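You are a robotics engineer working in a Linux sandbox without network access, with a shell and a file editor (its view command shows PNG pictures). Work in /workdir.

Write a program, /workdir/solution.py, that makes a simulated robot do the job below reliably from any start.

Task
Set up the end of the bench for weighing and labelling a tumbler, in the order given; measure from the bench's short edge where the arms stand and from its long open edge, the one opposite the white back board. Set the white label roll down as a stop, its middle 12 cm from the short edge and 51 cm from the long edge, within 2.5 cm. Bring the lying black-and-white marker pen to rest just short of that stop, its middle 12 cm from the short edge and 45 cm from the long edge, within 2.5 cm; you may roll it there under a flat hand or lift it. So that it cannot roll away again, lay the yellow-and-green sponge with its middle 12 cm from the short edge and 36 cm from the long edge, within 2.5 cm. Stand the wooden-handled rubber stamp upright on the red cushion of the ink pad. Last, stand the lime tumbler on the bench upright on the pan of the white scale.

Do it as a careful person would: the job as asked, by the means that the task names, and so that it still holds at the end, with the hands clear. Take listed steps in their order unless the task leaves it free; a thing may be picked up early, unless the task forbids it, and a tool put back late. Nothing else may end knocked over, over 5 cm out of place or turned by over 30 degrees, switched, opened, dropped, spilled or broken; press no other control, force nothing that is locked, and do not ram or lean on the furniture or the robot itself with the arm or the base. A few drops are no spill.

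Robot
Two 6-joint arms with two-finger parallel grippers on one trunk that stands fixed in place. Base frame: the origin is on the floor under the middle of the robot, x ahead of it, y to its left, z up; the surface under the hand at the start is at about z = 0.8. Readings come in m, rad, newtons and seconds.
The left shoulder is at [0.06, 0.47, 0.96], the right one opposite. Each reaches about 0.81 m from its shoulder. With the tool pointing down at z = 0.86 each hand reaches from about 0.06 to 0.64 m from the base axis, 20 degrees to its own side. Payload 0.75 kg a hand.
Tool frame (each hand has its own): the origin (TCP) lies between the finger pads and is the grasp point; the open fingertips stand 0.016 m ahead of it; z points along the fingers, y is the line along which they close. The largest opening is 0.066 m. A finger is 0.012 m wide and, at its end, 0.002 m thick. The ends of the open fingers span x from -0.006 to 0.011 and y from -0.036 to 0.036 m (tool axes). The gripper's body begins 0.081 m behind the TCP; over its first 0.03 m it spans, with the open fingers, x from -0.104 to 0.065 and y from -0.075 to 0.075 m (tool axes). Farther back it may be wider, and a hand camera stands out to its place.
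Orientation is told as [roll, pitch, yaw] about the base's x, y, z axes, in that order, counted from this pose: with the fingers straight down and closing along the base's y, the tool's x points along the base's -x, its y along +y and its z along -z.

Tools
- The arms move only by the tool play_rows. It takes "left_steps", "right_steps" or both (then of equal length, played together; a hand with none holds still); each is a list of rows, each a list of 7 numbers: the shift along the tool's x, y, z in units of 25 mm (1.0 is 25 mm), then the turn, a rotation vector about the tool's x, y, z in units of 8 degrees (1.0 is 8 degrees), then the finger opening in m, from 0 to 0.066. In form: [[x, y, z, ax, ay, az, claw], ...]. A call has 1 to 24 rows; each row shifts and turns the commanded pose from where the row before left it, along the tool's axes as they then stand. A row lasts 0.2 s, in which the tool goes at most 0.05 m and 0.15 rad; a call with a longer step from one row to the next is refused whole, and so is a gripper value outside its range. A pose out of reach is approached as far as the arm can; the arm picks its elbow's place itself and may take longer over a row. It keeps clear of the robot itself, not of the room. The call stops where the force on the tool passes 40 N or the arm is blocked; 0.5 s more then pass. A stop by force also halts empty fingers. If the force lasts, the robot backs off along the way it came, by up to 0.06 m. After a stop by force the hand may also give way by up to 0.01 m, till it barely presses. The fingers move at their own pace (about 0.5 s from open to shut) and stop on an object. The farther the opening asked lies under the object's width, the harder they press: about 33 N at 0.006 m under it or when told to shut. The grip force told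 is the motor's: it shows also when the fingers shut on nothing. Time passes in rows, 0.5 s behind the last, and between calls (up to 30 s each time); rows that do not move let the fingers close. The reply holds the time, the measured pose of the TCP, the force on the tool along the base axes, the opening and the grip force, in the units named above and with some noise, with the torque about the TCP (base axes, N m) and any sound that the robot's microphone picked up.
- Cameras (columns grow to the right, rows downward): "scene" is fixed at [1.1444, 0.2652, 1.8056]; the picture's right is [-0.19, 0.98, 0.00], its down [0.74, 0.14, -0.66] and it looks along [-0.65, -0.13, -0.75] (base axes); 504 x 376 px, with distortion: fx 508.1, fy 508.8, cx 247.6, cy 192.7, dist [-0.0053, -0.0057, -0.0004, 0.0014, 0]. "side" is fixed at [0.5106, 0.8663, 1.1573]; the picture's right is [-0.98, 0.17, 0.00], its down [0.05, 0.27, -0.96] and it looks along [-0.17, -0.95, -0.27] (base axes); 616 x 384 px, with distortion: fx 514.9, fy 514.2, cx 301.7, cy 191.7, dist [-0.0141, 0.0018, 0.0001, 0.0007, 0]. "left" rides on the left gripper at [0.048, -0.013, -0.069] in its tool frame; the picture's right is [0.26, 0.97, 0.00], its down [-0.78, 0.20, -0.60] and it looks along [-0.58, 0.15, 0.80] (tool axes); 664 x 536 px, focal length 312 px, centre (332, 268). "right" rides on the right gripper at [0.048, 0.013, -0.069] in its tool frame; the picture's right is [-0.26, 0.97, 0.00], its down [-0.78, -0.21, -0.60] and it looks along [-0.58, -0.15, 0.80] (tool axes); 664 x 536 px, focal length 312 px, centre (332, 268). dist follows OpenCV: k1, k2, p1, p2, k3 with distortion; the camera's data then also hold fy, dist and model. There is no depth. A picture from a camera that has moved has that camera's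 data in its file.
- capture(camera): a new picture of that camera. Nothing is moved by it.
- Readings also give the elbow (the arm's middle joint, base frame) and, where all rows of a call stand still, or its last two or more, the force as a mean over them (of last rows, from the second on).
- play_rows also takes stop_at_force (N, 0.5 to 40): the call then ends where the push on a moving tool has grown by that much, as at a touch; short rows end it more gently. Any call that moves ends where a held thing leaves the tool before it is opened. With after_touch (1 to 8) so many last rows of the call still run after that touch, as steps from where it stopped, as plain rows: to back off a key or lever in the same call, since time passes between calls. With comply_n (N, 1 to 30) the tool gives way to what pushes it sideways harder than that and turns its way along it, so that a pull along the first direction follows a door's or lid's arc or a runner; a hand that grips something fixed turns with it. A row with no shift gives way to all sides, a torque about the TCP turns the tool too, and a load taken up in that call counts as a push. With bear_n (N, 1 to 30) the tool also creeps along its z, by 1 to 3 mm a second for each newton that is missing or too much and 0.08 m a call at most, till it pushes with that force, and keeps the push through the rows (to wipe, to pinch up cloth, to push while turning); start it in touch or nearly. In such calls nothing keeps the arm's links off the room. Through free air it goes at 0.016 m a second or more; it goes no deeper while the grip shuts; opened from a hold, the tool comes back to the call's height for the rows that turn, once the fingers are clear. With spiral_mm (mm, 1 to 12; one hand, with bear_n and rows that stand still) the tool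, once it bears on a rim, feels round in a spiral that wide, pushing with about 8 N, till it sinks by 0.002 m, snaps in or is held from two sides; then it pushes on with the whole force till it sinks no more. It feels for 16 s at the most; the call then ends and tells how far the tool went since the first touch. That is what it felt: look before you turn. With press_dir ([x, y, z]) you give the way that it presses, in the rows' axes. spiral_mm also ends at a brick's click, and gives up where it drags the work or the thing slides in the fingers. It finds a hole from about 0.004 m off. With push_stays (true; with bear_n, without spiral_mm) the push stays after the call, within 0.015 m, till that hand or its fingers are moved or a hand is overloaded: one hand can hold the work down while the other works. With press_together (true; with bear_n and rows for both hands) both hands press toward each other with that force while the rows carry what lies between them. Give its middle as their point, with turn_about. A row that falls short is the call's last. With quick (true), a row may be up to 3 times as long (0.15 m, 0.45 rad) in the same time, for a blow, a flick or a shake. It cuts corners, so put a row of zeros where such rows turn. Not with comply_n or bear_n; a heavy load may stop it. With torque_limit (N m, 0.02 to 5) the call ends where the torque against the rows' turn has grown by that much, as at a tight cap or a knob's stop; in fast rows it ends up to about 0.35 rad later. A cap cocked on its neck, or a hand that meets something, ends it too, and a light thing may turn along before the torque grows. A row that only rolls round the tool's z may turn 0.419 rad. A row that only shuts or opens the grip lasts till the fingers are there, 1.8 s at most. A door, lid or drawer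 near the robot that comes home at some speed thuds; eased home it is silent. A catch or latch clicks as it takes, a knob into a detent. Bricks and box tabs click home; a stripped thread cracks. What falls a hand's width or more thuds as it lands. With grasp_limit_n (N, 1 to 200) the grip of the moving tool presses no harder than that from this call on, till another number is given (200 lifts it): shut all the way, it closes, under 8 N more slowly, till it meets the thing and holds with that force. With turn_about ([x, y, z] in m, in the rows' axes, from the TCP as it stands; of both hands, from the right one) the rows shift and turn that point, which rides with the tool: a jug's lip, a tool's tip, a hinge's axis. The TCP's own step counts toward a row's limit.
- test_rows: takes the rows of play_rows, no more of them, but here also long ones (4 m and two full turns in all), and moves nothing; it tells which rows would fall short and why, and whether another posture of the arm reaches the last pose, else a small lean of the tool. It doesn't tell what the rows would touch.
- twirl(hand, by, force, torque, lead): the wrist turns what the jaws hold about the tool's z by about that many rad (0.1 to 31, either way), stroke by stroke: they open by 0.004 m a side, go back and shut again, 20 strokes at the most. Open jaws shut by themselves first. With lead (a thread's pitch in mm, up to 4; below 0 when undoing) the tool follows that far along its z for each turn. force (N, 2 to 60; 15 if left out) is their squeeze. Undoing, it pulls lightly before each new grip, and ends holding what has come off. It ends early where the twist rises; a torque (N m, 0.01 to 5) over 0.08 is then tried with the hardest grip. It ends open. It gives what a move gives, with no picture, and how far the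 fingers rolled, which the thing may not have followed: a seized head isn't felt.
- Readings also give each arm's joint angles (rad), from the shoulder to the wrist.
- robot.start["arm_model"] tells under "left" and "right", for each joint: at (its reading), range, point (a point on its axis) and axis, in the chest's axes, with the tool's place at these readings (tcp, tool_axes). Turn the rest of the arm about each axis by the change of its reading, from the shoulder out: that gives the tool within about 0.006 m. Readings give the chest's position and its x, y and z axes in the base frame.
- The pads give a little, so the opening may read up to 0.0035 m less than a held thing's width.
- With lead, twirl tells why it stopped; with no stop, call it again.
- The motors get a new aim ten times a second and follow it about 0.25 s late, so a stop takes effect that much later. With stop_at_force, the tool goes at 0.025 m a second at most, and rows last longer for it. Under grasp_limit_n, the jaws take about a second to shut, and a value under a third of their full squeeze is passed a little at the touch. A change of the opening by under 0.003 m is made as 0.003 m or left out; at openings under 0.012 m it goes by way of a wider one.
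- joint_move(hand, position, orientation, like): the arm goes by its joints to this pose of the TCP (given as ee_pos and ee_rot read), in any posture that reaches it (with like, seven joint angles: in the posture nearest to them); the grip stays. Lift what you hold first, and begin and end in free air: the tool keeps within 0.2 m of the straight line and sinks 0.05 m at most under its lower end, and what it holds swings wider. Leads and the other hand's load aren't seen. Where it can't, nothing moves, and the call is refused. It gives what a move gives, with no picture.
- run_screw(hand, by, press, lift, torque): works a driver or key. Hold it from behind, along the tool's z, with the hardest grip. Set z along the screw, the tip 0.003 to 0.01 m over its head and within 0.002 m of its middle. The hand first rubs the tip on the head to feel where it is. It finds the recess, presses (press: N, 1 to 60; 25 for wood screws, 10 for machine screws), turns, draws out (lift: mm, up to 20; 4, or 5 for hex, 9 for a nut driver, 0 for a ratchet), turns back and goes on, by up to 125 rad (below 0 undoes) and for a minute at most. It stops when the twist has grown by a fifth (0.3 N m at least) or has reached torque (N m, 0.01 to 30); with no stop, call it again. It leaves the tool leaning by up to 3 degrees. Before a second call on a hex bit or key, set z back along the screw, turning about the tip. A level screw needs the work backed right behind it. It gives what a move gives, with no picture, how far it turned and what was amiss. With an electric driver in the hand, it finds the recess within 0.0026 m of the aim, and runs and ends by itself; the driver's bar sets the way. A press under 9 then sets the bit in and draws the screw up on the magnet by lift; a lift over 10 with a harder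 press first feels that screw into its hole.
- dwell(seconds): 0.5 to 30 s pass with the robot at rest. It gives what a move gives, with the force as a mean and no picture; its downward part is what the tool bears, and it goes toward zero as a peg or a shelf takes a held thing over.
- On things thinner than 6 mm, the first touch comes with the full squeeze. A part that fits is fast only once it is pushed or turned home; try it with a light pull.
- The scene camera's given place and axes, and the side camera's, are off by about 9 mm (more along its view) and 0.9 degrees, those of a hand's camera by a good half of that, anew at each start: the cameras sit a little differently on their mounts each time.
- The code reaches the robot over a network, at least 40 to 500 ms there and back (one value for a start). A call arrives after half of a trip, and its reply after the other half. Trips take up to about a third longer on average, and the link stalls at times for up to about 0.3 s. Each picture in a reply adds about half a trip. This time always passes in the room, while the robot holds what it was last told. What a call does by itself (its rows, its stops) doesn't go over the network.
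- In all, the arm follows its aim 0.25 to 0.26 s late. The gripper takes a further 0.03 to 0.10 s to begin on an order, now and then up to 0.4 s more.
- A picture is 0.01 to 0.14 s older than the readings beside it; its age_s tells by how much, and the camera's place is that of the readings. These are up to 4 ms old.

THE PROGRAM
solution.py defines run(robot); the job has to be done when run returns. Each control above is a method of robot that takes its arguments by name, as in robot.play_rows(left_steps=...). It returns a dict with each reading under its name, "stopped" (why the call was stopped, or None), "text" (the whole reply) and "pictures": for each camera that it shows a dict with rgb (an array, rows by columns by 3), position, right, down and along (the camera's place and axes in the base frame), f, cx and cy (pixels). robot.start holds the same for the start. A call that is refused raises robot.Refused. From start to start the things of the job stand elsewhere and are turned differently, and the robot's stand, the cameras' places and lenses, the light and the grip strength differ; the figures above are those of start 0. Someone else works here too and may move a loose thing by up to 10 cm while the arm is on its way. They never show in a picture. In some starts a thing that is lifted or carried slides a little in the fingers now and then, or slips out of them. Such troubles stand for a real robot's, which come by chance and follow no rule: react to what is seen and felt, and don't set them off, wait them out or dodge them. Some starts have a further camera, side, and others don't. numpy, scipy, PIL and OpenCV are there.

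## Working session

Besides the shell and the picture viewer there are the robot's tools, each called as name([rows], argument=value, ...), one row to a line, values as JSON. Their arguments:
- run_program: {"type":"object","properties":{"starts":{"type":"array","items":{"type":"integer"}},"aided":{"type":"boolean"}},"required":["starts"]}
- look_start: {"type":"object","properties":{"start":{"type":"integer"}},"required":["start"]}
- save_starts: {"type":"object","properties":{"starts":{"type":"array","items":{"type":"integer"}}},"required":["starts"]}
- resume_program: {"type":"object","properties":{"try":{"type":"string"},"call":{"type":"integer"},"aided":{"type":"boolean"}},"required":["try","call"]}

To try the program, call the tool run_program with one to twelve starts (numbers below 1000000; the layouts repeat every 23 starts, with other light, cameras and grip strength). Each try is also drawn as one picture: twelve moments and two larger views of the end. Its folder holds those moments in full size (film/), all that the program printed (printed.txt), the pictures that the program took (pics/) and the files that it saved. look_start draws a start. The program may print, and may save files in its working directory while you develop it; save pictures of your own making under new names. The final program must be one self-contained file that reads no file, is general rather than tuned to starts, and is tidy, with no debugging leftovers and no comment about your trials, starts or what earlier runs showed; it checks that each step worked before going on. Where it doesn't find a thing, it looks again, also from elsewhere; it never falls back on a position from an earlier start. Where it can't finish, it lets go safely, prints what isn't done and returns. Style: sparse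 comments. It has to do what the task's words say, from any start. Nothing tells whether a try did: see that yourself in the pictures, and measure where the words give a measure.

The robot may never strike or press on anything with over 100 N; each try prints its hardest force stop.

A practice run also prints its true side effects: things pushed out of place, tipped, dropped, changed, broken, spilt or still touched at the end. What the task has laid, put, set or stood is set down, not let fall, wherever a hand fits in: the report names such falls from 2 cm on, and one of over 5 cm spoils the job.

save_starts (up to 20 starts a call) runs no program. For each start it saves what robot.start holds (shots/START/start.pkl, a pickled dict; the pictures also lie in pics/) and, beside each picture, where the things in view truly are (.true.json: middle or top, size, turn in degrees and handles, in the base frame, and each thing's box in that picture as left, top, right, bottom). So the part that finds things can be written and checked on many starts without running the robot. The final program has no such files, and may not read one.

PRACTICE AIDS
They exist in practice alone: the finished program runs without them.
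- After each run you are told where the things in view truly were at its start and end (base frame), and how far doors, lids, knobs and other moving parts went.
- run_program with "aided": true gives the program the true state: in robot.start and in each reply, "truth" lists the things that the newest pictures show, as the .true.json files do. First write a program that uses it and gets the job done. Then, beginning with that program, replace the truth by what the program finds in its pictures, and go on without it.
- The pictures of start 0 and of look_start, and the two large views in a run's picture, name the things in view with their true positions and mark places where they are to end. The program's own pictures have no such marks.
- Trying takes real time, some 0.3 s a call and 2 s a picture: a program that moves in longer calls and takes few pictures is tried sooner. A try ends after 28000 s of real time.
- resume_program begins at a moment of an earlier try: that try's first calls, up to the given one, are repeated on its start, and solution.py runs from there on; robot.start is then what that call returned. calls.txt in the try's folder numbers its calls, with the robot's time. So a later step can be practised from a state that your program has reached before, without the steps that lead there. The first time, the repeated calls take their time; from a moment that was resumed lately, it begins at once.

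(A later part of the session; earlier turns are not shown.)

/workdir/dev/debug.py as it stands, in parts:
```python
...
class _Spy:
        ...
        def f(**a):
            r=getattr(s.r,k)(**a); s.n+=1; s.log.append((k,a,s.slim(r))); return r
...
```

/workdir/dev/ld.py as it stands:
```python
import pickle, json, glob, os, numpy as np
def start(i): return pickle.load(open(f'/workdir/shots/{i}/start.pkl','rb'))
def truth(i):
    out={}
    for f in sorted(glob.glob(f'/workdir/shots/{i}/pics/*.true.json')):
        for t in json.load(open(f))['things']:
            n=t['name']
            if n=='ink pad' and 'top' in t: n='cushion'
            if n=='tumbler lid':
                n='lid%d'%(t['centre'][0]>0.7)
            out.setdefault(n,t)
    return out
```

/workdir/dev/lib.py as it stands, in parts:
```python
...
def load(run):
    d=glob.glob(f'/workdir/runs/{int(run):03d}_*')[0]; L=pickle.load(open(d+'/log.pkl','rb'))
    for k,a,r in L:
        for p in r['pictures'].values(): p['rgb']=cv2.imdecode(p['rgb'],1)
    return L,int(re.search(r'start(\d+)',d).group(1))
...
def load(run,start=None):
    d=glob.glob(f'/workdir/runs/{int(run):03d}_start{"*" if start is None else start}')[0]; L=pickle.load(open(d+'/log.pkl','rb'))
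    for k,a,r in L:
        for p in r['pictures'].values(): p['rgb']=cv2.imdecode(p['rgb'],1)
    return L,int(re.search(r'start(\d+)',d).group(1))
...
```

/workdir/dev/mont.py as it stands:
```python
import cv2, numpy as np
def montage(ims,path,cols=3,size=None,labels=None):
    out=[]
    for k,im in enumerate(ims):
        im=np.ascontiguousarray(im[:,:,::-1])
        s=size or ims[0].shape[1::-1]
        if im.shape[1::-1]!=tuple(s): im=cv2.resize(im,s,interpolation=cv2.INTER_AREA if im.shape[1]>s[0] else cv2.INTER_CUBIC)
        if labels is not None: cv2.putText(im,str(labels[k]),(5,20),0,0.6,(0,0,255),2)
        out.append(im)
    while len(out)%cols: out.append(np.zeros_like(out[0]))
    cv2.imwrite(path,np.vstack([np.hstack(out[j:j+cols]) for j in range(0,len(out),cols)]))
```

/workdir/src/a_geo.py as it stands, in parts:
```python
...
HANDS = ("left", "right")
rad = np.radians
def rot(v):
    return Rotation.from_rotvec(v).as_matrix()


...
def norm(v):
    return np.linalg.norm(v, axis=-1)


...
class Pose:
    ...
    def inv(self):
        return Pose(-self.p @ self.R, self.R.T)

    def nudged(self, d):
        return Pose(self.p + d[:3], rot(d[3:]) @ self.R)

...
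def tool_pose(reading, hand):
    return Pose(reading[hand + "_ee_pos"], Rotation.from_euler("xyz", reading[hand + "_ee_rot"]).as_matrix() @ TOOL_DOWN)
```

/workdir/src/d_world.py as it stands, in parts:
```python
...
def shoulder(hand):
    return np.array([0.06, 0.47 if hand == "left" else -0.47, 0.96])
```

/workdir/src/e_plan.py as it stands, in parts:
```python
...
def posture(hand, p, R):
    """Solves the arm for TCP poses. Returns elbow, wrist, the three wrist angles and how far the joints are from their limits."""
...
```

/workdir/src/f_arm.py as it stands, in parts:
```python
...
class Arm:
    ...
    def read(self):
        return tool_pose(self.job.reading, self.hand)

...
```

View /workdir/dev/a.png

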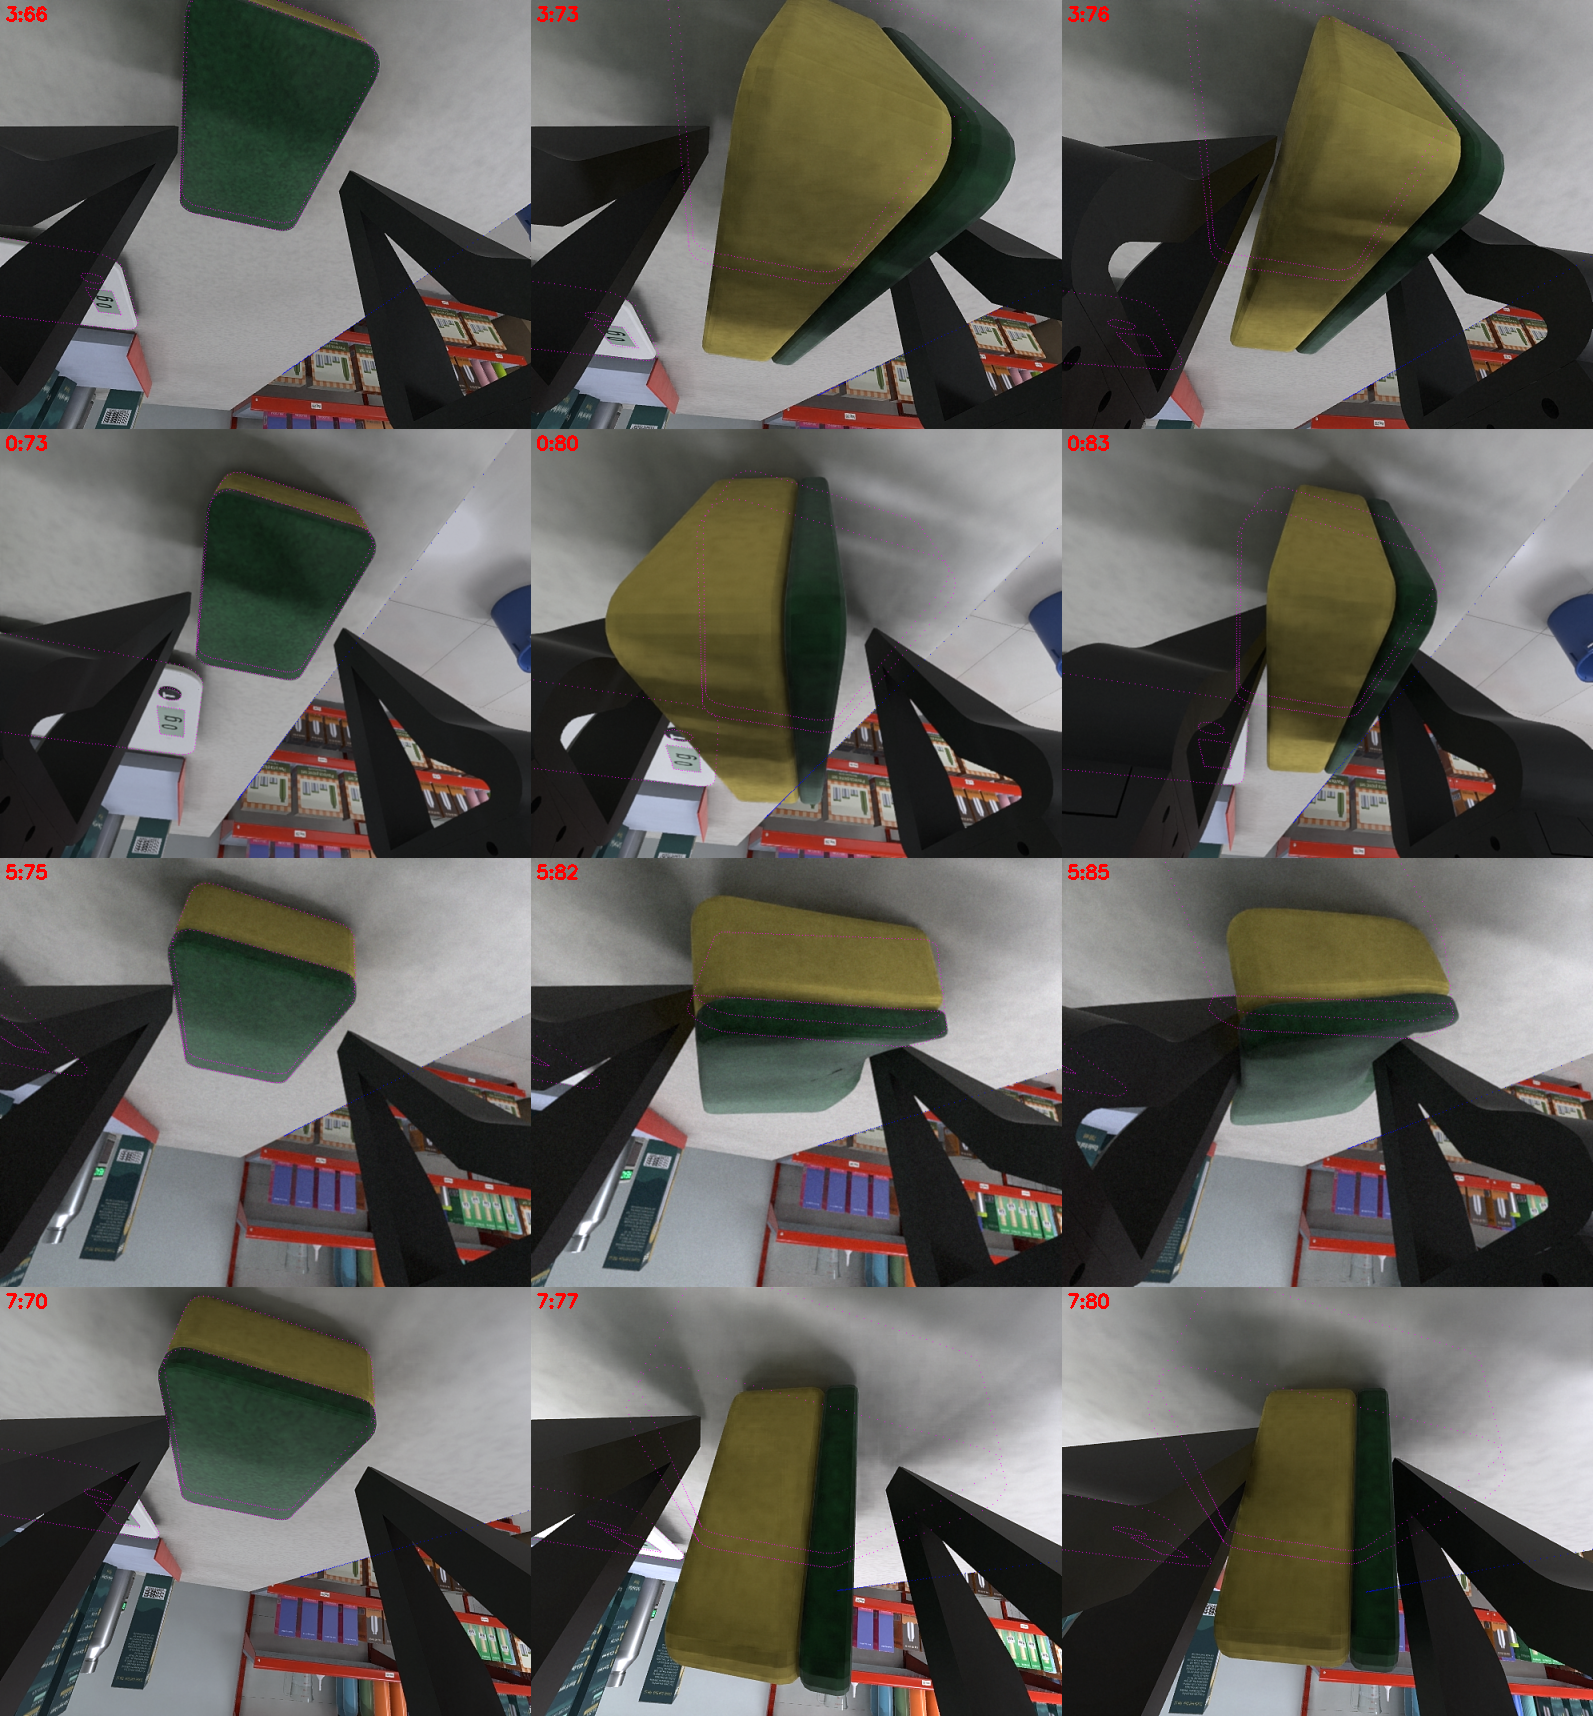

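```bash
cd /workdir; export OMP_NUM_THREADS=1 OPENBLAS_NUM_THREADS=1; cat > dev/fr.py <<'E'
exec(open('/workdir/dev/lib.py').read())
def ik(hand,T):
    e,w,a,_=posture(hand,T.p,T.R); s=shoulder(hand); u=e-s; f=w-e
    az=np.arctan2((w-s)[1],(w-s)[0]); fl=np.array([np.cos(az),np.sin(az),0])
    l=np.arctan2(u[2],u@fl); return np.r_[az,l,l-np.arctan2(f[2],f@fl),a]
def jac(hand,T):
    J=np.zeros((6,6))
    for k in range(6):
        d=np.zeros(6); d[k]=1e-5; J[:,k]=(ik(hand,T.nudged(d))-ik(hand,T))/1e-5
    return np.linalg.inv(J)
def series(L,hand):
    cmd=tool_pose(L[0][2],hand); out=[]; prev=ik(hand,cmd)
    for n,(k,a,r) in enumerate(L):
        if k!='play_rows' or hand+'_steps' not in a: continue
        qs=[ik(hand,cmd)]
        for row in a[hand+'_steps']:
            cmd=cmd*Pose(np.array(row[:3])*0.025,rot(np.array(row[3:6])*rad(8))); qs.append(ik(hand,cmd))
        T=tool_pose(r,hand); q=ik(hand,T)
        rest=all(abs(np.array(x[:6])).max()<1e-9 for x in a[hand+'_steps'][-3:])
        tau=jac(hand,T).T@np.r_[r[hand+'_contact_force'],r[hand+'_torque']]
        if r['stopped'] or 'out of reach' in r['text']: cmd=T; rest=False
        out.append(dict(n=n,q=q,dq=q-prev,lag=ik(hand,cmd)-q,tau=tau,rest=rest,qs=np.array(qs),stopped=r['stopped'],held=r[hand+'_gripper_force']>5)); prev=q
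    return out
if __name__=='__main__':
    np.set_printoptions(precision=2,suppress=True,linewidth=200)
    L,_=load(sys.argv[1],sys.argv[2])
    for o in series(L,sys.argv[3])[:int(sys.argv[4])]:
        print('%3d'%o['n'],'R' if o['rest'] else 'S' if o['stopped'] else ' ','H' if o['held'] else ' ',' '.join('%6.1f'%x for x in np.degrees(o['dq'])),'|',' '.join('%5.2f'%x for x in np.degrees(o['lag'])),'|',' '.join('%5.2f'%x for x in o['tau']))
E
python dev/fr.py 8 3 right 42
```

```text
  1 R     16.3   -0.2   -7.4   -2.0    7.7   16.3 | -0.14 -0.31 -0.38  0.14  0.08 -0.02 |  0.02 -1.55  5.25  0.22  2.66 -0.05
  3 R    -33.9   22.7   13.0    0.7    8.1 -108.8 |  0.58  0.40 -0.13 -0.41  0.22  0.20 | -0.31 -1.21 -0.95 -0.17 -1.86 -0.03
 13       35.1  -28.5   15.9  -29.7  -32.4  178.6 |  0.23 -0.89 -0.62 -0.15  0.32  0.46 | -1.81 -0.81  4.72  0.70  2.31  0.00
 14 R      0.6   -3.4   -2.4   -0.4    2.0    4.6 |  0.10 -0.49 -0.31  0.07  0.01  0.12 | -1.68 -0.87  4.36  0.66  2.19 -0.04
 16 R     -2.9   -3.8    5.5   -5.5  -11.4    4.4 | -0.19 -0.61  0.39 -0.16 -0.17 -0.12 |  0.72  2.60 -2.62 -0.50 -0.02  0.04
 17 R     -0.3   -0.0    0.8   -0.3   -0.3   -0.2 | -0.19 -0.69  0.32 -0.09 -0.10 -0.13 |  0.50  2.32 -2.44 -0.48 -0.02  0.08
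 19 R     -0.3   -0.1    0.1    0.7    0.0   -1.2 | -0.20 -0.67 -0.62  0.36  0.42 -0.23 | -0.81 -0.60  4.53  0.92  2.20 -0.06
 20 R     -0.1   -0.1   -1.1    0.7    0.6   -0.2 | -0.08 -0.61 -0.50  0.14  0.32 -0.14 | -0.93 -0.87  4.61  0.92  2.11 -0.02
 21 R     -3.1   -4.1    1.9   -3.1   -6.6    2.5 | -0.14 -0.77  0.35 -0.54 -0.22  0.21 |  0.52  1.94 -1.63 -0.28  0.16  0.02
 22 R     -0.1   -0.2    0.9   -0.9   -0.6    0.4 | -0.10 -0.76  0.35 -0.37 -0.19  0.21 |  0.73  2.42 -2.51 -0.44 -0.09  0.08
 24 R H    0.0    0.1    0.3   -0.5   -0.1    0.6 | -0.11 -0.82  0.06  0.14 -0.05 -0.44 |  0.13  2.31 -2.73 -0.52 -0.24  0.13
 25 R H   -0.1    1.5   -0.5    1.9    3.2   -3.8 | -0.05  1.46 -0.33  0.04  0.34 -0.05 | -0.32 -3.88  2.58  0.79 -0.71 -0.03
 27 R H   17.3    3.2    0.9   -9.3  -19.4  -30.1 |  0.17  1.31  0.09  0.37 -0.34 -0.63 |  1.17 -1.76 -2.64 -0.20 -1.87  0.09
 30 R H    0.6   -0.8    0.0   -1.1   -2.9    1.5 |  0.25 -0.61  0.19  0.01 -0.61  0.47 | -0.53  1.26  0.47 -0.12  1.07 -0.04
 31 R H    0.0   -2.4    0.0   -1.0   -0.9    2.0 |  0.30 -0.50  0.16  0.36 -0.14 -0.06 |  0.09  1.28 -0.69 -0.05  0.34  0.09
 32 S H    0.3   -1.2    0.4   -2.2   -0.8    2.3 |  0.00  0.00  0.00  0.00  0.00  0.00 |  0.16 -0.19 -0.18 -0.08 -0.23 -0.09
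 33 R      0.0   -0.0   -0.0    0.0    0.1   -0.0 | -0.03  0.02  0.03 -0.03 -0.08  0.01 | -0.23  0.01 -0.43 -0.15 -0.19 -0.02
 34        2.9    5.5    1.0    5.2    4.9   -4.0 |  0.25  1.38  0.41  0.34  0.38 -0.32 |  0.54 -0.98 -3.91 -0.82 -2.61 -0.08
 35 R      2.9    5.9    0.3    4.3    5.7   -3.4 |  0.34  1.07  0.15  0.18  0.31 -0.09 |  0.84 -1.45 -2.89 -0.52 -2.51 -0.05
 37 R     -2.7  -31.1  -57.0   18.1   21.4  -23.1 | -0.08 -0.44 -0.61  0.12  0.38 -0.01 | -1.29 -2.09  6.64  0.63  4.85 -0.02
 39 R     -2.3   -7.1   -1.2   -0.9   -4.8    0.7 | -0.18 -0.71 -0.54 -0.36  0.03  0.47 | -0.72  0.63  1.91  0.15  2.27  0.04
 40 R     -0.0   -0.3   -0.0   -0.8   -0.2    0.7 | -0.24 -0.66 -0.38 -0.12 -0.12  0.32 | -0.99  0.90  1.56  0.01  2.08  0.01
 42 R      0.0   -0.3   -0.3    0.2    0.1   -0.1 | -0.27 -0.30  0.18  0.01 -0.49 -0.04 | -1.71 -1.59  5.39  0.28  4.03 -0.06
 43 R     -0.0    0.0    0.1    0.1   -0.2   -0.0 | -0.24 -0.31  0.08 -0.04 -0.25 -0.01 |  0.28  2.54 -2.19 -0.34 -0.67  0.00
 44 R     -1.1   -3.2   -1.0   -0.0   -2.1   -0.7 | -0.20 -0.52 -0.25 -0.25 -0.46  0.25 | -1.69 -1.58  6.12  0.50  5.03  0.00
 46 R H   -0.1   -0.2   -0.4    0.1    0.2   -0.1 | -0.14 -0.28  0.19 -0.32 -0.61  0.31 | -1.55 -1.51  6.16  0.58  4.99  0.02
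 47 R H   -0.1    0.0   -1.2    0.8    2.8   -1.7 | -0.03  1.94  0.12 -0.30 -0.23  0.29 | -0.51 -4.99  4.45  0.61  1.64 -0.03
 49 R H    2.2   26.6   43.2   -6.2  -18.4    6.7 |  0.06  1.46  0.29 -0.17 -0.34  0.18 |  1.29 -1.38 -3.78 -0.41 -2.60 -0.07
 52 R H    0.2   -1.0    0.7   -1.8   -3.1    2.8 |  0.17 -0.72  0.02  0.34 -0.03 -0.37 |  0.00  3.17 -2.95 -0.45 -0.43  0.07
 53 R H    0.2   -2.3    0.0    0.6    0.1   -0.9 |  0.09 -0.94 -0.41  0.17  0.04  0.08 | -0.52  1.17  0.85 -0.09  1.02 -0.06
 54 S H   -0.0   -1.1    0.0   -0.5   -0.8    1.0 |  0.00  0.00  0.00  0.00  0.00  0.00 | -0.31 -0.58  0.21 -0.05 -0.29  0.00
 55 R     -0.1    0.0   -0.1    0.2    0.6   -0.4 |  0.13 -0.03  0.07 -0.22 -0.59  0.43 | -0.13  1.26 -1.17 -0.18 -0.25  0.01
 56        1.6    2.5    0.4    1.3    3.1   -0.5 | -0.08  1.52  0.37  0.20 -0.24 -0.35 |  1.04 -2.01 -2.55 -0.19 -2.59 -0.06
 57 R      1.8    5.0   -0.0    2.5    5.7   -2.0 | -0.04  1.48  0.36 -0.17 -0.85  0.06 |  0.37 -2.40 -0.93 -0.04 -1.79 -0.01
 59 R    -51.5   41.3  -10.0   30.1   56.5 -136.4 |  0.34  0.53  0.59 -0.75 -0.73  0.15 |  0.59 -1.25  1.97  0.53  0.06  0.01
 88 R     36.9  -27.0   19.5  -45.1  -51.2  153.7 | -0.26 -0.75 -0.15 -0.65 -0.50  0.29 | -2.36 -0.46  4.63  0.68  2.51 -0.01
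 90 R     -5.5   -7.4   -0.3   -4.0   -8.1    1.9 | -0.30 -0.91 -0.23 -1.17 -1.07  0.78 | -1.38  0.23  3.74  0.78  2.61  0.07
 91 R     -0.1   -0.2   -0.1   -0.2   -0.9    0.2 | -0.32 -0.77  0.03 -1.40 -0.84  0.97 | -0.72 -0.06  3.42  0.79  2.12  0.04
 92 R     -0.1    0.0    0.1   -0.2   -0.2    0.1 | -0.21 -0.66  0.22 -1.41 -0.42  1.00 |  0.88  1.40 -2.49 -0.36 -0.70  0.10
 93 R      0.0   -0.1    0.0   -0.5    0.3    0.3 | -0.13 -0.49  0.39 -0.91 -0.33  0.70 |  0.55  1.12 -1.80 -0.44 -0.94 -0.06
 95 R      0.3   -0.0    0.0    0.9    0.9   -0.6 | -0.26 -0.33  0.42 -1.05 -0.95  0.51 | -0.45  0.28  0.18 -0.16  0.08 -0.07
 96 R     -0.0    0.1    0.1   -0.1   -1.1   -0.3 | -0.35 -0.22  0.32 -1.07 -0.43  0.65 |  0.66  0.12 -1.61 -0.16 -1.12  0.08
```

```bash
cd /workdir; export OMP_NUM_THREADS=1 OPENBLAS_NUM_THREADS=1; cat > dev/fr2.py <<'E'
__name__='x'; exec(open('/workdir/dev/fr.py').read())
from scipy.optimize import least_squares
np.set_printoptions(precision=2,suppress=True,linewidth=200)
def lever(q):
    e=0.306*np.cos(q[...,1]); f=0.3*np.cos(q[...,1]-q[...,2]); h=0.1*np.cos(q[...,1]-q[...,2]-q[...,4])
    return np.stack([0*e,e+f+h-0.45,f+h-0.3,0*e,0*e,0*e],-1)
def sim(S,x):
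    b0,b1,c=np.radians(np.r_[x[:6]]),np.radians(np.r_[0,x[6:8],0,0,0]),np.radians(np.r_[0,x[8:10],0,0,0])
    state=np.zeros(6); out=[]; ok=False
    for o in S:
        q=o['q']-o['dq']; cmd=q+state+c*lever(q)
        for d in np.diff(o['qs'],axis=0):
            cmd=cmd+d; g=lever(q); b=b0+b1*g; q=np.clip(q,cmd-c*g-b,cmd-c*g+b)
        state=cmd-c*lever(q)-q
        if o['stopped']: state*=0
        if ok and o['rest']: out.append(np.degrees(q-o['q']))
        ok=o['rest']
    return np.array(out)
for i in (3,0,5,7):
    L,_=load(8,i)
    for h in HANDS:
        S=series(L,h)
        if len(S)<25: continue
        r=least_squares(lambda x:sim(S,x).ravel(),[.2,1,.35,.1,.1,.1,0,0,0,0],loss='soft_l1',f_scale=0.2,diff_step=1e-3)
        print(i,h,len(S),r.x,'rms',np.sqrt((sim(S,r.x)**2).mean(0)),'none',np.sqrt((sim(S,0*r.x)**2).mean(0))[:3])
E
python dev/fr2.py
```

```text
3 right 70 [ 0.05  1.15  0.4   0.07  0.13  0.08  0.9   1.37  3.66 -1.03] rms [0.19 0.14 0.26 0.34 0.26 0.39] none [0.18 0.94 0.42]
0 left 65 [-12.79   1.03   0.44   0.12   0.23   0.08   2.16   1.39   3.64   0.91] rms [0.29 0.15 0.23 0.43 0.25 0.43] none [0.29 0.91 0.47]
0 right 44 [-0.05  1.18  0.44  0.16  0.27  0.04  1.21 -2.42  2.47  4.25] rms [0.44 0.19 0.37 0.4  0.36 0.41] none [0.44 0.95 0.54]
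5 right 44 [  0.09   1.     0.32   0.17   0.25   0.13   1.5   -1.5    4.25 -14.57] rms [0.21 0.14 0.16 0.24 0.24 0.33] none [0.2  0.97 0.42]
7 left 25 [ 0.1   0.74  0.29  0.13  0.08  0.03  3.84 -7.84  0.75  4.14] rms [0.43 0.16 0.3  0.41 0.32 0.34] none [0.4  0.96 0.42]
7 right 80 [ 0.04  1.02  0.31  0.09  0.14  0.12  2.23 -0.45  2.92  4.9 ] rms [0.23 0.18 0.23 0.32 0.24 0.43] none [0.23 0.87 0.39]
```

```bash
cd /workdir; export OMP_NUM_THREADS=1 OPENBLAS_NUM_THREADS=1; cat > /tmp/m.py <<'E'
__name__='x'; exec(open('/workdir/dev/fr.py').read())
D=[]
for i in (3,0,5,7):
    L,_=load(8,i)
    for h in HANDS:
        for o in series(L,h):
            r=L[o['n']][2]; F=r[h+'_contact_force']
            D.append((np.degrees(o['q'][2]),np.degrees(o['q'][4]),norm(np.array(F)),o['held'],i,o['n']))
    if i==3:
        for n in range(128,134):
            r=L[n][2]
            if 'right_ee_pos' in r: print(n,r['right_ee_pos'],r['right_contact_force'],np.degrees(ik('right',tool_pose(r,'right'))).round(),r['right_opening'])
D=np.array(D)
for a in range(10,80,5):
    m=(D[:,0]>=a)&(D[:,0]<a+5)
    if m.any(): print(a,'len %.3f'%(0.606*np.cos(rad(a+2.5)/2)),m.sum(),'F med %.0f max %.0f'%(np.median(D[m,2]),D[m,2].max()))
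E
python /tmp/m.py; grep -h " set " runs/008*/notes.txt | sed -E 's/\(.*(one|got|came)[^[]*//; s/([0-9]\.[0-9])[0-9]+/\1/g' | cut -c1-130;  grep -h " set " runs/008_start0/notes.txt | head -1
```

```text
128 [0.4889, -0.1022, 0.948] [-10.6, -12.8, 1.0] [ 49.  57.  86. -62.  29.  80.] 0.0658
130 [0.4894, -0.1018, 0.9483] [-8.6, -11.2, 1.8] [ 49.  57.  86. -62.  29.  79.] 0.0528
131 [0.489, -0.1023, 0.9521] [-0.1, -1.1, -10.3] [ 49.  57.  84. -55.  32.  72.] 0.0528
133 [0.6525, -0.0389, 1.0] [-8.4, -5.3, -3.1] [36. 25. 19. -1. 44.  1.] 0.0528
15 len 0.599 1 F med 10 max 10
25 len 0.589 1 F med 32 max 32
30 len 0.582 4 F med 6 max 30
35 len 0.574 1 F med 23 max 23
40 len 0.565 11 F med 9 max 27
45 len 0.555 30 F med 14 max 27
50 len 0.544 33 F med 15 max 26
55 len 0.531 32 F med 13 max 27
60 len 0.518 14 F med 7 max 25
65 len 0.504 16 F med 9 max 23
70 len 0.489 13 F med 17 max 20
75 len 0.473 33 F med 8 max 14
 35   set stopped in row 6 [-0.0, 0.8, -1.4, 2.6, -1.9, 6.9] [-2.4, -1.8, -2.1]
 62   set stopped in row 4 [-0.2, -1.8, -1.7, -13.0, -6.2, 1.6] [-5.3, 8.1, -2.4]
 90   set stopped in row 7 [-0.2, 0.5, -0.9, 0.7, -2.2, 6.6] [1.7, -4.2, 2.0]
118   set stopped in row 9 [-0.5, 0.3, -7.1, -6.3, 15.5, 4.6] [1.4, 1.6, 1.1]
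146   set None [-0.9, 0.8, -0.9, 5.4, 9.3, 8.8] [7.7, -2.8, 6.9]
 32   set stopped in row 10 [0.3, -2.0, 0.8, -4.4, 7.6, -6.0] [0.6, 0.8, -0.7]
 54   set stopped in row 6 [1.7, 0.8, 1.0, 4.6, -5.3, -3.5] [0.8, -0.6, -2.0]
 82   set None [1.4, 0.8, 2.8, 6.4, -0.6, 0.2] [2.7, -5.3, 5.7]
111   set stopped in row 6 [0.4, -1.0, -2.7, 5.7, -6.5, -6.8] [-15.5, -7.3, -2.2]
 35   set stopped in row 6 [-0.1, -1.1, -2.7, -7.9, 0.7, -2.8] [1.6, 2.0, 0.8]
 63   set stopped in row 7 [-0.8, 0.4, -1.3, 0.9, 6.3, -0.0] [0.4, 2.1, 0.9]
 32   set stopped in row 4 [0.8, 0.9, -7.8, -1.5, -9.1, -8.2] [-6.0, -4.6, -0.5]
 58   set stopped in row 5 [0.9, 2.1, -0.8, 7.1, -5.3, 0.5] [-1.8, -0.9, -0.5]
 86   set stopped in row 5 [0.1, -0.0, -0.4, -3.4, -0.8, 1.0] [-1.4, 5.4, -1.8]
115   set stopped in row 9 [0.9, -0.8, 2.4, 0.2, 0.2, -5.5] [-17.9, -5.2, -3.2]
142   set stopped in row 3 [-0.0, 0.8, -6.0, 3.0, -5.2, 5.1] [-25.0, -13.8, -7.6]
 35   set stopped in row 6 (right hand): the force on the tool changed by as much as was asked; the commanded pose now lies on the row's line, as far along as the tool got [-0.0479, 0.8048, -1.4944, 2.633, -1.9305, 6.9234] [-2.4, -1.8, -2.1]
```

```bash
cd /workdir && ls . src dev && wc -l src/* dev/* && cat src/a_geo.py src/b_shapes.py
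```

```text
.:
dev
pics
runs
shots
solution.py
src
start0

dev:
a.png
b.png
boxfit.py
build.py
col.py
debug.py
fing.py
fr.py
fr2.py
ld.py
left0.png
lib.py
mont.py
right0.png
scene0.png
scene1.png
side0.png
t1.py
t10.py
t11.py
t12.py
t2.py
t3.py
t4.py
t5.py
t6.py
t7.py
t8.py
t9.py

src:
a_geo.py
b_shapes.py
c_view.py
d_world.py
e_plan.py
f_arm.py
g_job.py
      68 src/a_geo.py
      93 src/b_shapes.py
     186 src/c_view.py
     454 src/d_world.py
     189 src/e_plan.py
      73 src/f_arm.py
     252 src/g_job.py
   17379 dev/a.png
   10110 dev/b.png
      31 dev/boxfit.py
       6 dev/build.py
      25 dev/col.py
      35 dev/debug.py
      76 dev/fing.py
      28 dev/fr.py
      25 dev/fr2.py
      12 dev/ld.py
   13994 dev/left0.png
      66 dev/lib.py
      11 dev/mont.py
   16100 dev/right0.png
   11242 dev/scene0.png
   11517 dev/scene1.png
   11338 dev/side0.png
      10 dev/t1.py
      10 dev/t10.py
      21 dev/t11.py
      18 dev/t12.py
      15 dev/t2.py
      11 dev/t3.py
      29 dev/t4.py
      25 dev/t5.py
      24 dev/t6.py
      14 dev/t7.py
      15 dev/t8.py
       8 dev/t9.py
   93510 total
import cv2
import numpy as np
from scipy.interpolate import BSpline
from scipy.ndimage import maximum_filter1d
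from scipy.spatial import ConvexHull
from scipy.spatial.transform import Rotation

TOP = 0.8
OPEN = 0.066
UP = np.array([0.0, 0.0, 1.0])
TOOL_DOWN = np.diag([-1.0, 1.0, -1.0])
HANDS = ("left", "right")
rad = np.radians


def rot(v):
    return Rotation.from_rotvec(v).as_matrix()


def rotvec(m):
    return Rotation.from_matrix(m).as_rotvec()


def rot_z(a):
    c, s = np.cos(a), np.sin(a)
    return np.array([[c, -s, 0.0], [s, c, 0.0], [0.0, 0.0, 1.0]])


def norm(v):
    return np.linalg.norm(v, axis=-1)


def wrap(a, period=2 * np.pi):
    return (a + period / 2) % period - period / 2


class Pose:
    def __init__(self, p=(0, 0, 0), R=None):
        self.p = np.array(p, float)
        self.R = np.eye(3) if R is None else np.array(R, float)

    def __call__(self, points):
        return np.asarray(points) @ self.R.T + self.p

    def __mul__(self, other):
        return Pose(self(other.p), self.R @ other.R)

    def inv(self):
        return Pose(-self.p @ self.R, self.R.T)

    def nudged(self, d):
        return Pose(self.p + d[:3], rot(d[3:]) @ self.R)

    def shifted(self, d):
        return Pose(self.p + d, self.R)

    def to(self, other):
        return np.r_[other.p - self.p, rotvec(other.R @ self.R.T)]

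    @property
    def yaw(self):
        return np.arctan2(self.R[1, 0], self.R[0, 0])


def tool_pose(reading, hand):
    return Pose(reading[hand + "_ee_pos"], Rotation.from_euler("xyz", reading[hand + "_ee_rot"]).as_matrix() @ TOOL_DOWN)


# ---------------------------------------------------------------- shapes

def disc(r, z, n=40, at=(0, 0)):
    a = np.arange(n) * 2 * np.pi / n
    return np.c_[at[0] + r * np.cos(a), at[1] + r * np.sin(a), np.full(n, z)]


def plate(lx, ly, z, corner=0.001, at=(0, 0)):
    a = (np.arange(4)[:, None] + np.linspace(0, 1, 5)).ravel() * np.pi / 2
    sx, sy = np.repeat([1, -1, -1, 1], 5), np.repeat([1, 1, -1, -1], 5)
    return np.c_[at[0] + sx * (lx / 2 - corner) + corner * np.cos(a),
                 at[1] + sy * (ly / 2 - corner) + corner * np.sin(a), np.full(20, z)]


def lathe(*profile, n=40):
    return np.vstack([disc(r, z, n) for r, z in profile])


def rod(*profile):
    return lathe(*profile, n=24)[:, [2, 0, 1]] + [0, 0, 0.009]


def grid(xs, ys, z):
    return np.array([[x, y, z] for x in xs for y in ys], float)


def rim(lx, ly, z):
    return np.vstack([grid((-0.3 * lx, 0, 0.3 * lx), (-ly / 2, ly / 2), z), grid((-lx / 2, lx / 2), (-0.2 * ly, 0.2 * ly), z)])


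class Part:
    """A convex piece of a thing whose outline shows as a step in one colour channel."""

    def __init__(self, points, channel, slack=0.0005, above=-1.0, weight=1.0):
        self.points, self.channel, self.slack, self.above, self.weight = points, channel, slack, above, weight
        self.planes = None
        if np.ptp(points, axis=0).min() > 1e-4:
            self.planes = np.unique(ConvexHull(points).equations.round(6), axis=0)


def finger_cut(side, opening, back):
    """Corners of a finger's cross-section, so far back from its tip."""
    xs = (-0.0015 - 0.348 * back, 0.0085 + 0.205 * back)
    ys = np.array([0.0001 + 0.093 * back, 0.0018 + 0.424 * back]) + opening / 2
    return grid(xs, side * ys, TIP - back)


TIP = 0.0165
BOARD_FROM_EDGE = 0.73

PARTS = {
    "roll": [Part(disc(0.0123, 0.044), "dark", 0.0003),
             Part(lathe((0.029, 0), (0.029, 0.044)), "light", above=0.0435, weight=0.5)],
    "pen": [Part(rod((0.009, 0.0195), (0.009, 0.0655), (0.007, 0.0675)), "dark"),
            Part(rod((0.008, -0.0675), (0.008, -0.0585)), "dark", weight=0.6),
            Part(rod((0.0085, -0.0585), (0.0085, 0.0195)), "light", 0.001, weight=0.4)],
    "sponge": [Part(np.vstack([plate(0.0955, 0.0655, 0.0255, 0.009), plate(0.0955, 0.0655, 0.030, 0.009),
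                               plate(0.094, 0.064, 0.0314, 0.009), plate(0.0915, 0.0615, 0.032, 0.007)]), "green"),
               Part(np.vstack([plate(0.092, 0.062, 0, 0.007), plate(0.096, 0.066, 0.002, 0.009),
                               plate(0.096, 0.066, 0.0245, 0.009)]), "yellow", 0.001, weight=0.3)],
    "stamp": [Part(np.vstack([plate(0.061, 0.031, 0.0045, 0.003), plate(0.061, 0.031, 0.014, 0.003),
                              plate(0.057, 0.027, 0.0165, 0.002)]), "wood"),
              Part(lathe((0.0072, 0.036), (0.0135, 0.054), (0.015, 0.060), (0.015, 0.065), (0.013, 0.071),
                         (0.008, 0.076), (0.001, 0.078), n=24), "wood"),
              Part(lathe((0.008, 0.017), (0.007, 0.036), n=16), "wood", weight=0.2)],
    "pad": [Part(plate(0.1015, 0.0635, 0.014, 0.002), "red", 0.001)],
    "tumbler": [Part(lathe((0.025, 0), (0.028, 0.004), (0.028, 0.195), (0.027, 0.198), (0.024, 0.2)), "lime")],
    "scale": [Part(np.vstack([plate(0.17, 0.22, 0.012, 0.02), plate(0.17, 0.22, 0.016, 0.02),
                              plate(0.166, 0.216, 0.018, 0.018)]), "light", 0.001),
              Part(disc(0.009, 0.02, 24, (-0.055, 0.086)), "dark", 0.001, weight=0.5),
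              Part(plate(0.06, 0.024, 0.0183, at=(0, 0.086)), "dim", 0.001, weight=0.5)],
}
THINGS = tuple(PARTS)

# For the coarse search: (colour class, wanted or not, points on or around the thing).
PROBES = {
    "roll": [("dark", 1, disc(0.005, 0.044, 4)), ("light", 1, disc(0.02, 0.044, 10))],
    "pen": [("dark", 1, grid((0.027, 0.043, 0.06), (-0.003, 0.003), 0.009)),
            ("light", 1, grid((-0.045, -0.03, -0.01, 0.007), (0,), 0.012)),
            ("dark", -1, np.vstack([grid((0.03, 0.055), (-0.021, 0.021), 0.009), [[0.08, 0, 0.009]]]))],
    "sponge": [("green", 1, grid((-0.039, 0, 0.039), (-0.024, 0, 0.024), 0.03)), ("green", -1, rim(0.116, 0.086, 0.03))],
    "stamp": [("wood", 1, disc(0.008, 0.063, 4)), ("wood", 1, grid((-0.025, 0, 0.025), (-0.009, 0.009), 0.016)),
              ("wood", -1, disc(0.048, 0.016, 8))],
    "pad": [("red", 1, grid((-0.042, 0, 0.042), (-0.023, 0, 0.023), 0.014)), ("red", -1, rim(0.13, 0.092, 0.014))],
    "tumbler": [("lime", 1, lathe((0.02, 0.008), (0.02, 0.07), n=6)), ("lime", 1, lathe((0.02, 0.13), (0.02, 0.192), n=6))],
    "scale": [("lcd", 1, grid((-0.025, -0.02, 0, 0.02, 0.025), (0.079, 0.093), 0.018)),
              ("light", 1, grid((-0.07, 0, 0.07), (-0.07, -0.02, 0.04), 0.018)),
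              ("light", -1, disc(0.005, 0.018, 4, (-0.055, 0.086))),
              ("lcd", -1, rim(0.076, 0.04, 0.018) + [0, 0.086, 0])],
}
PERIOD = {"roll": 0, "tumbler": 0, "pen": 2 * np.pi, "scale": 2 * np.pi, "sponge": np.pi, "stamp": np.pi, "pad": np.pi}
```

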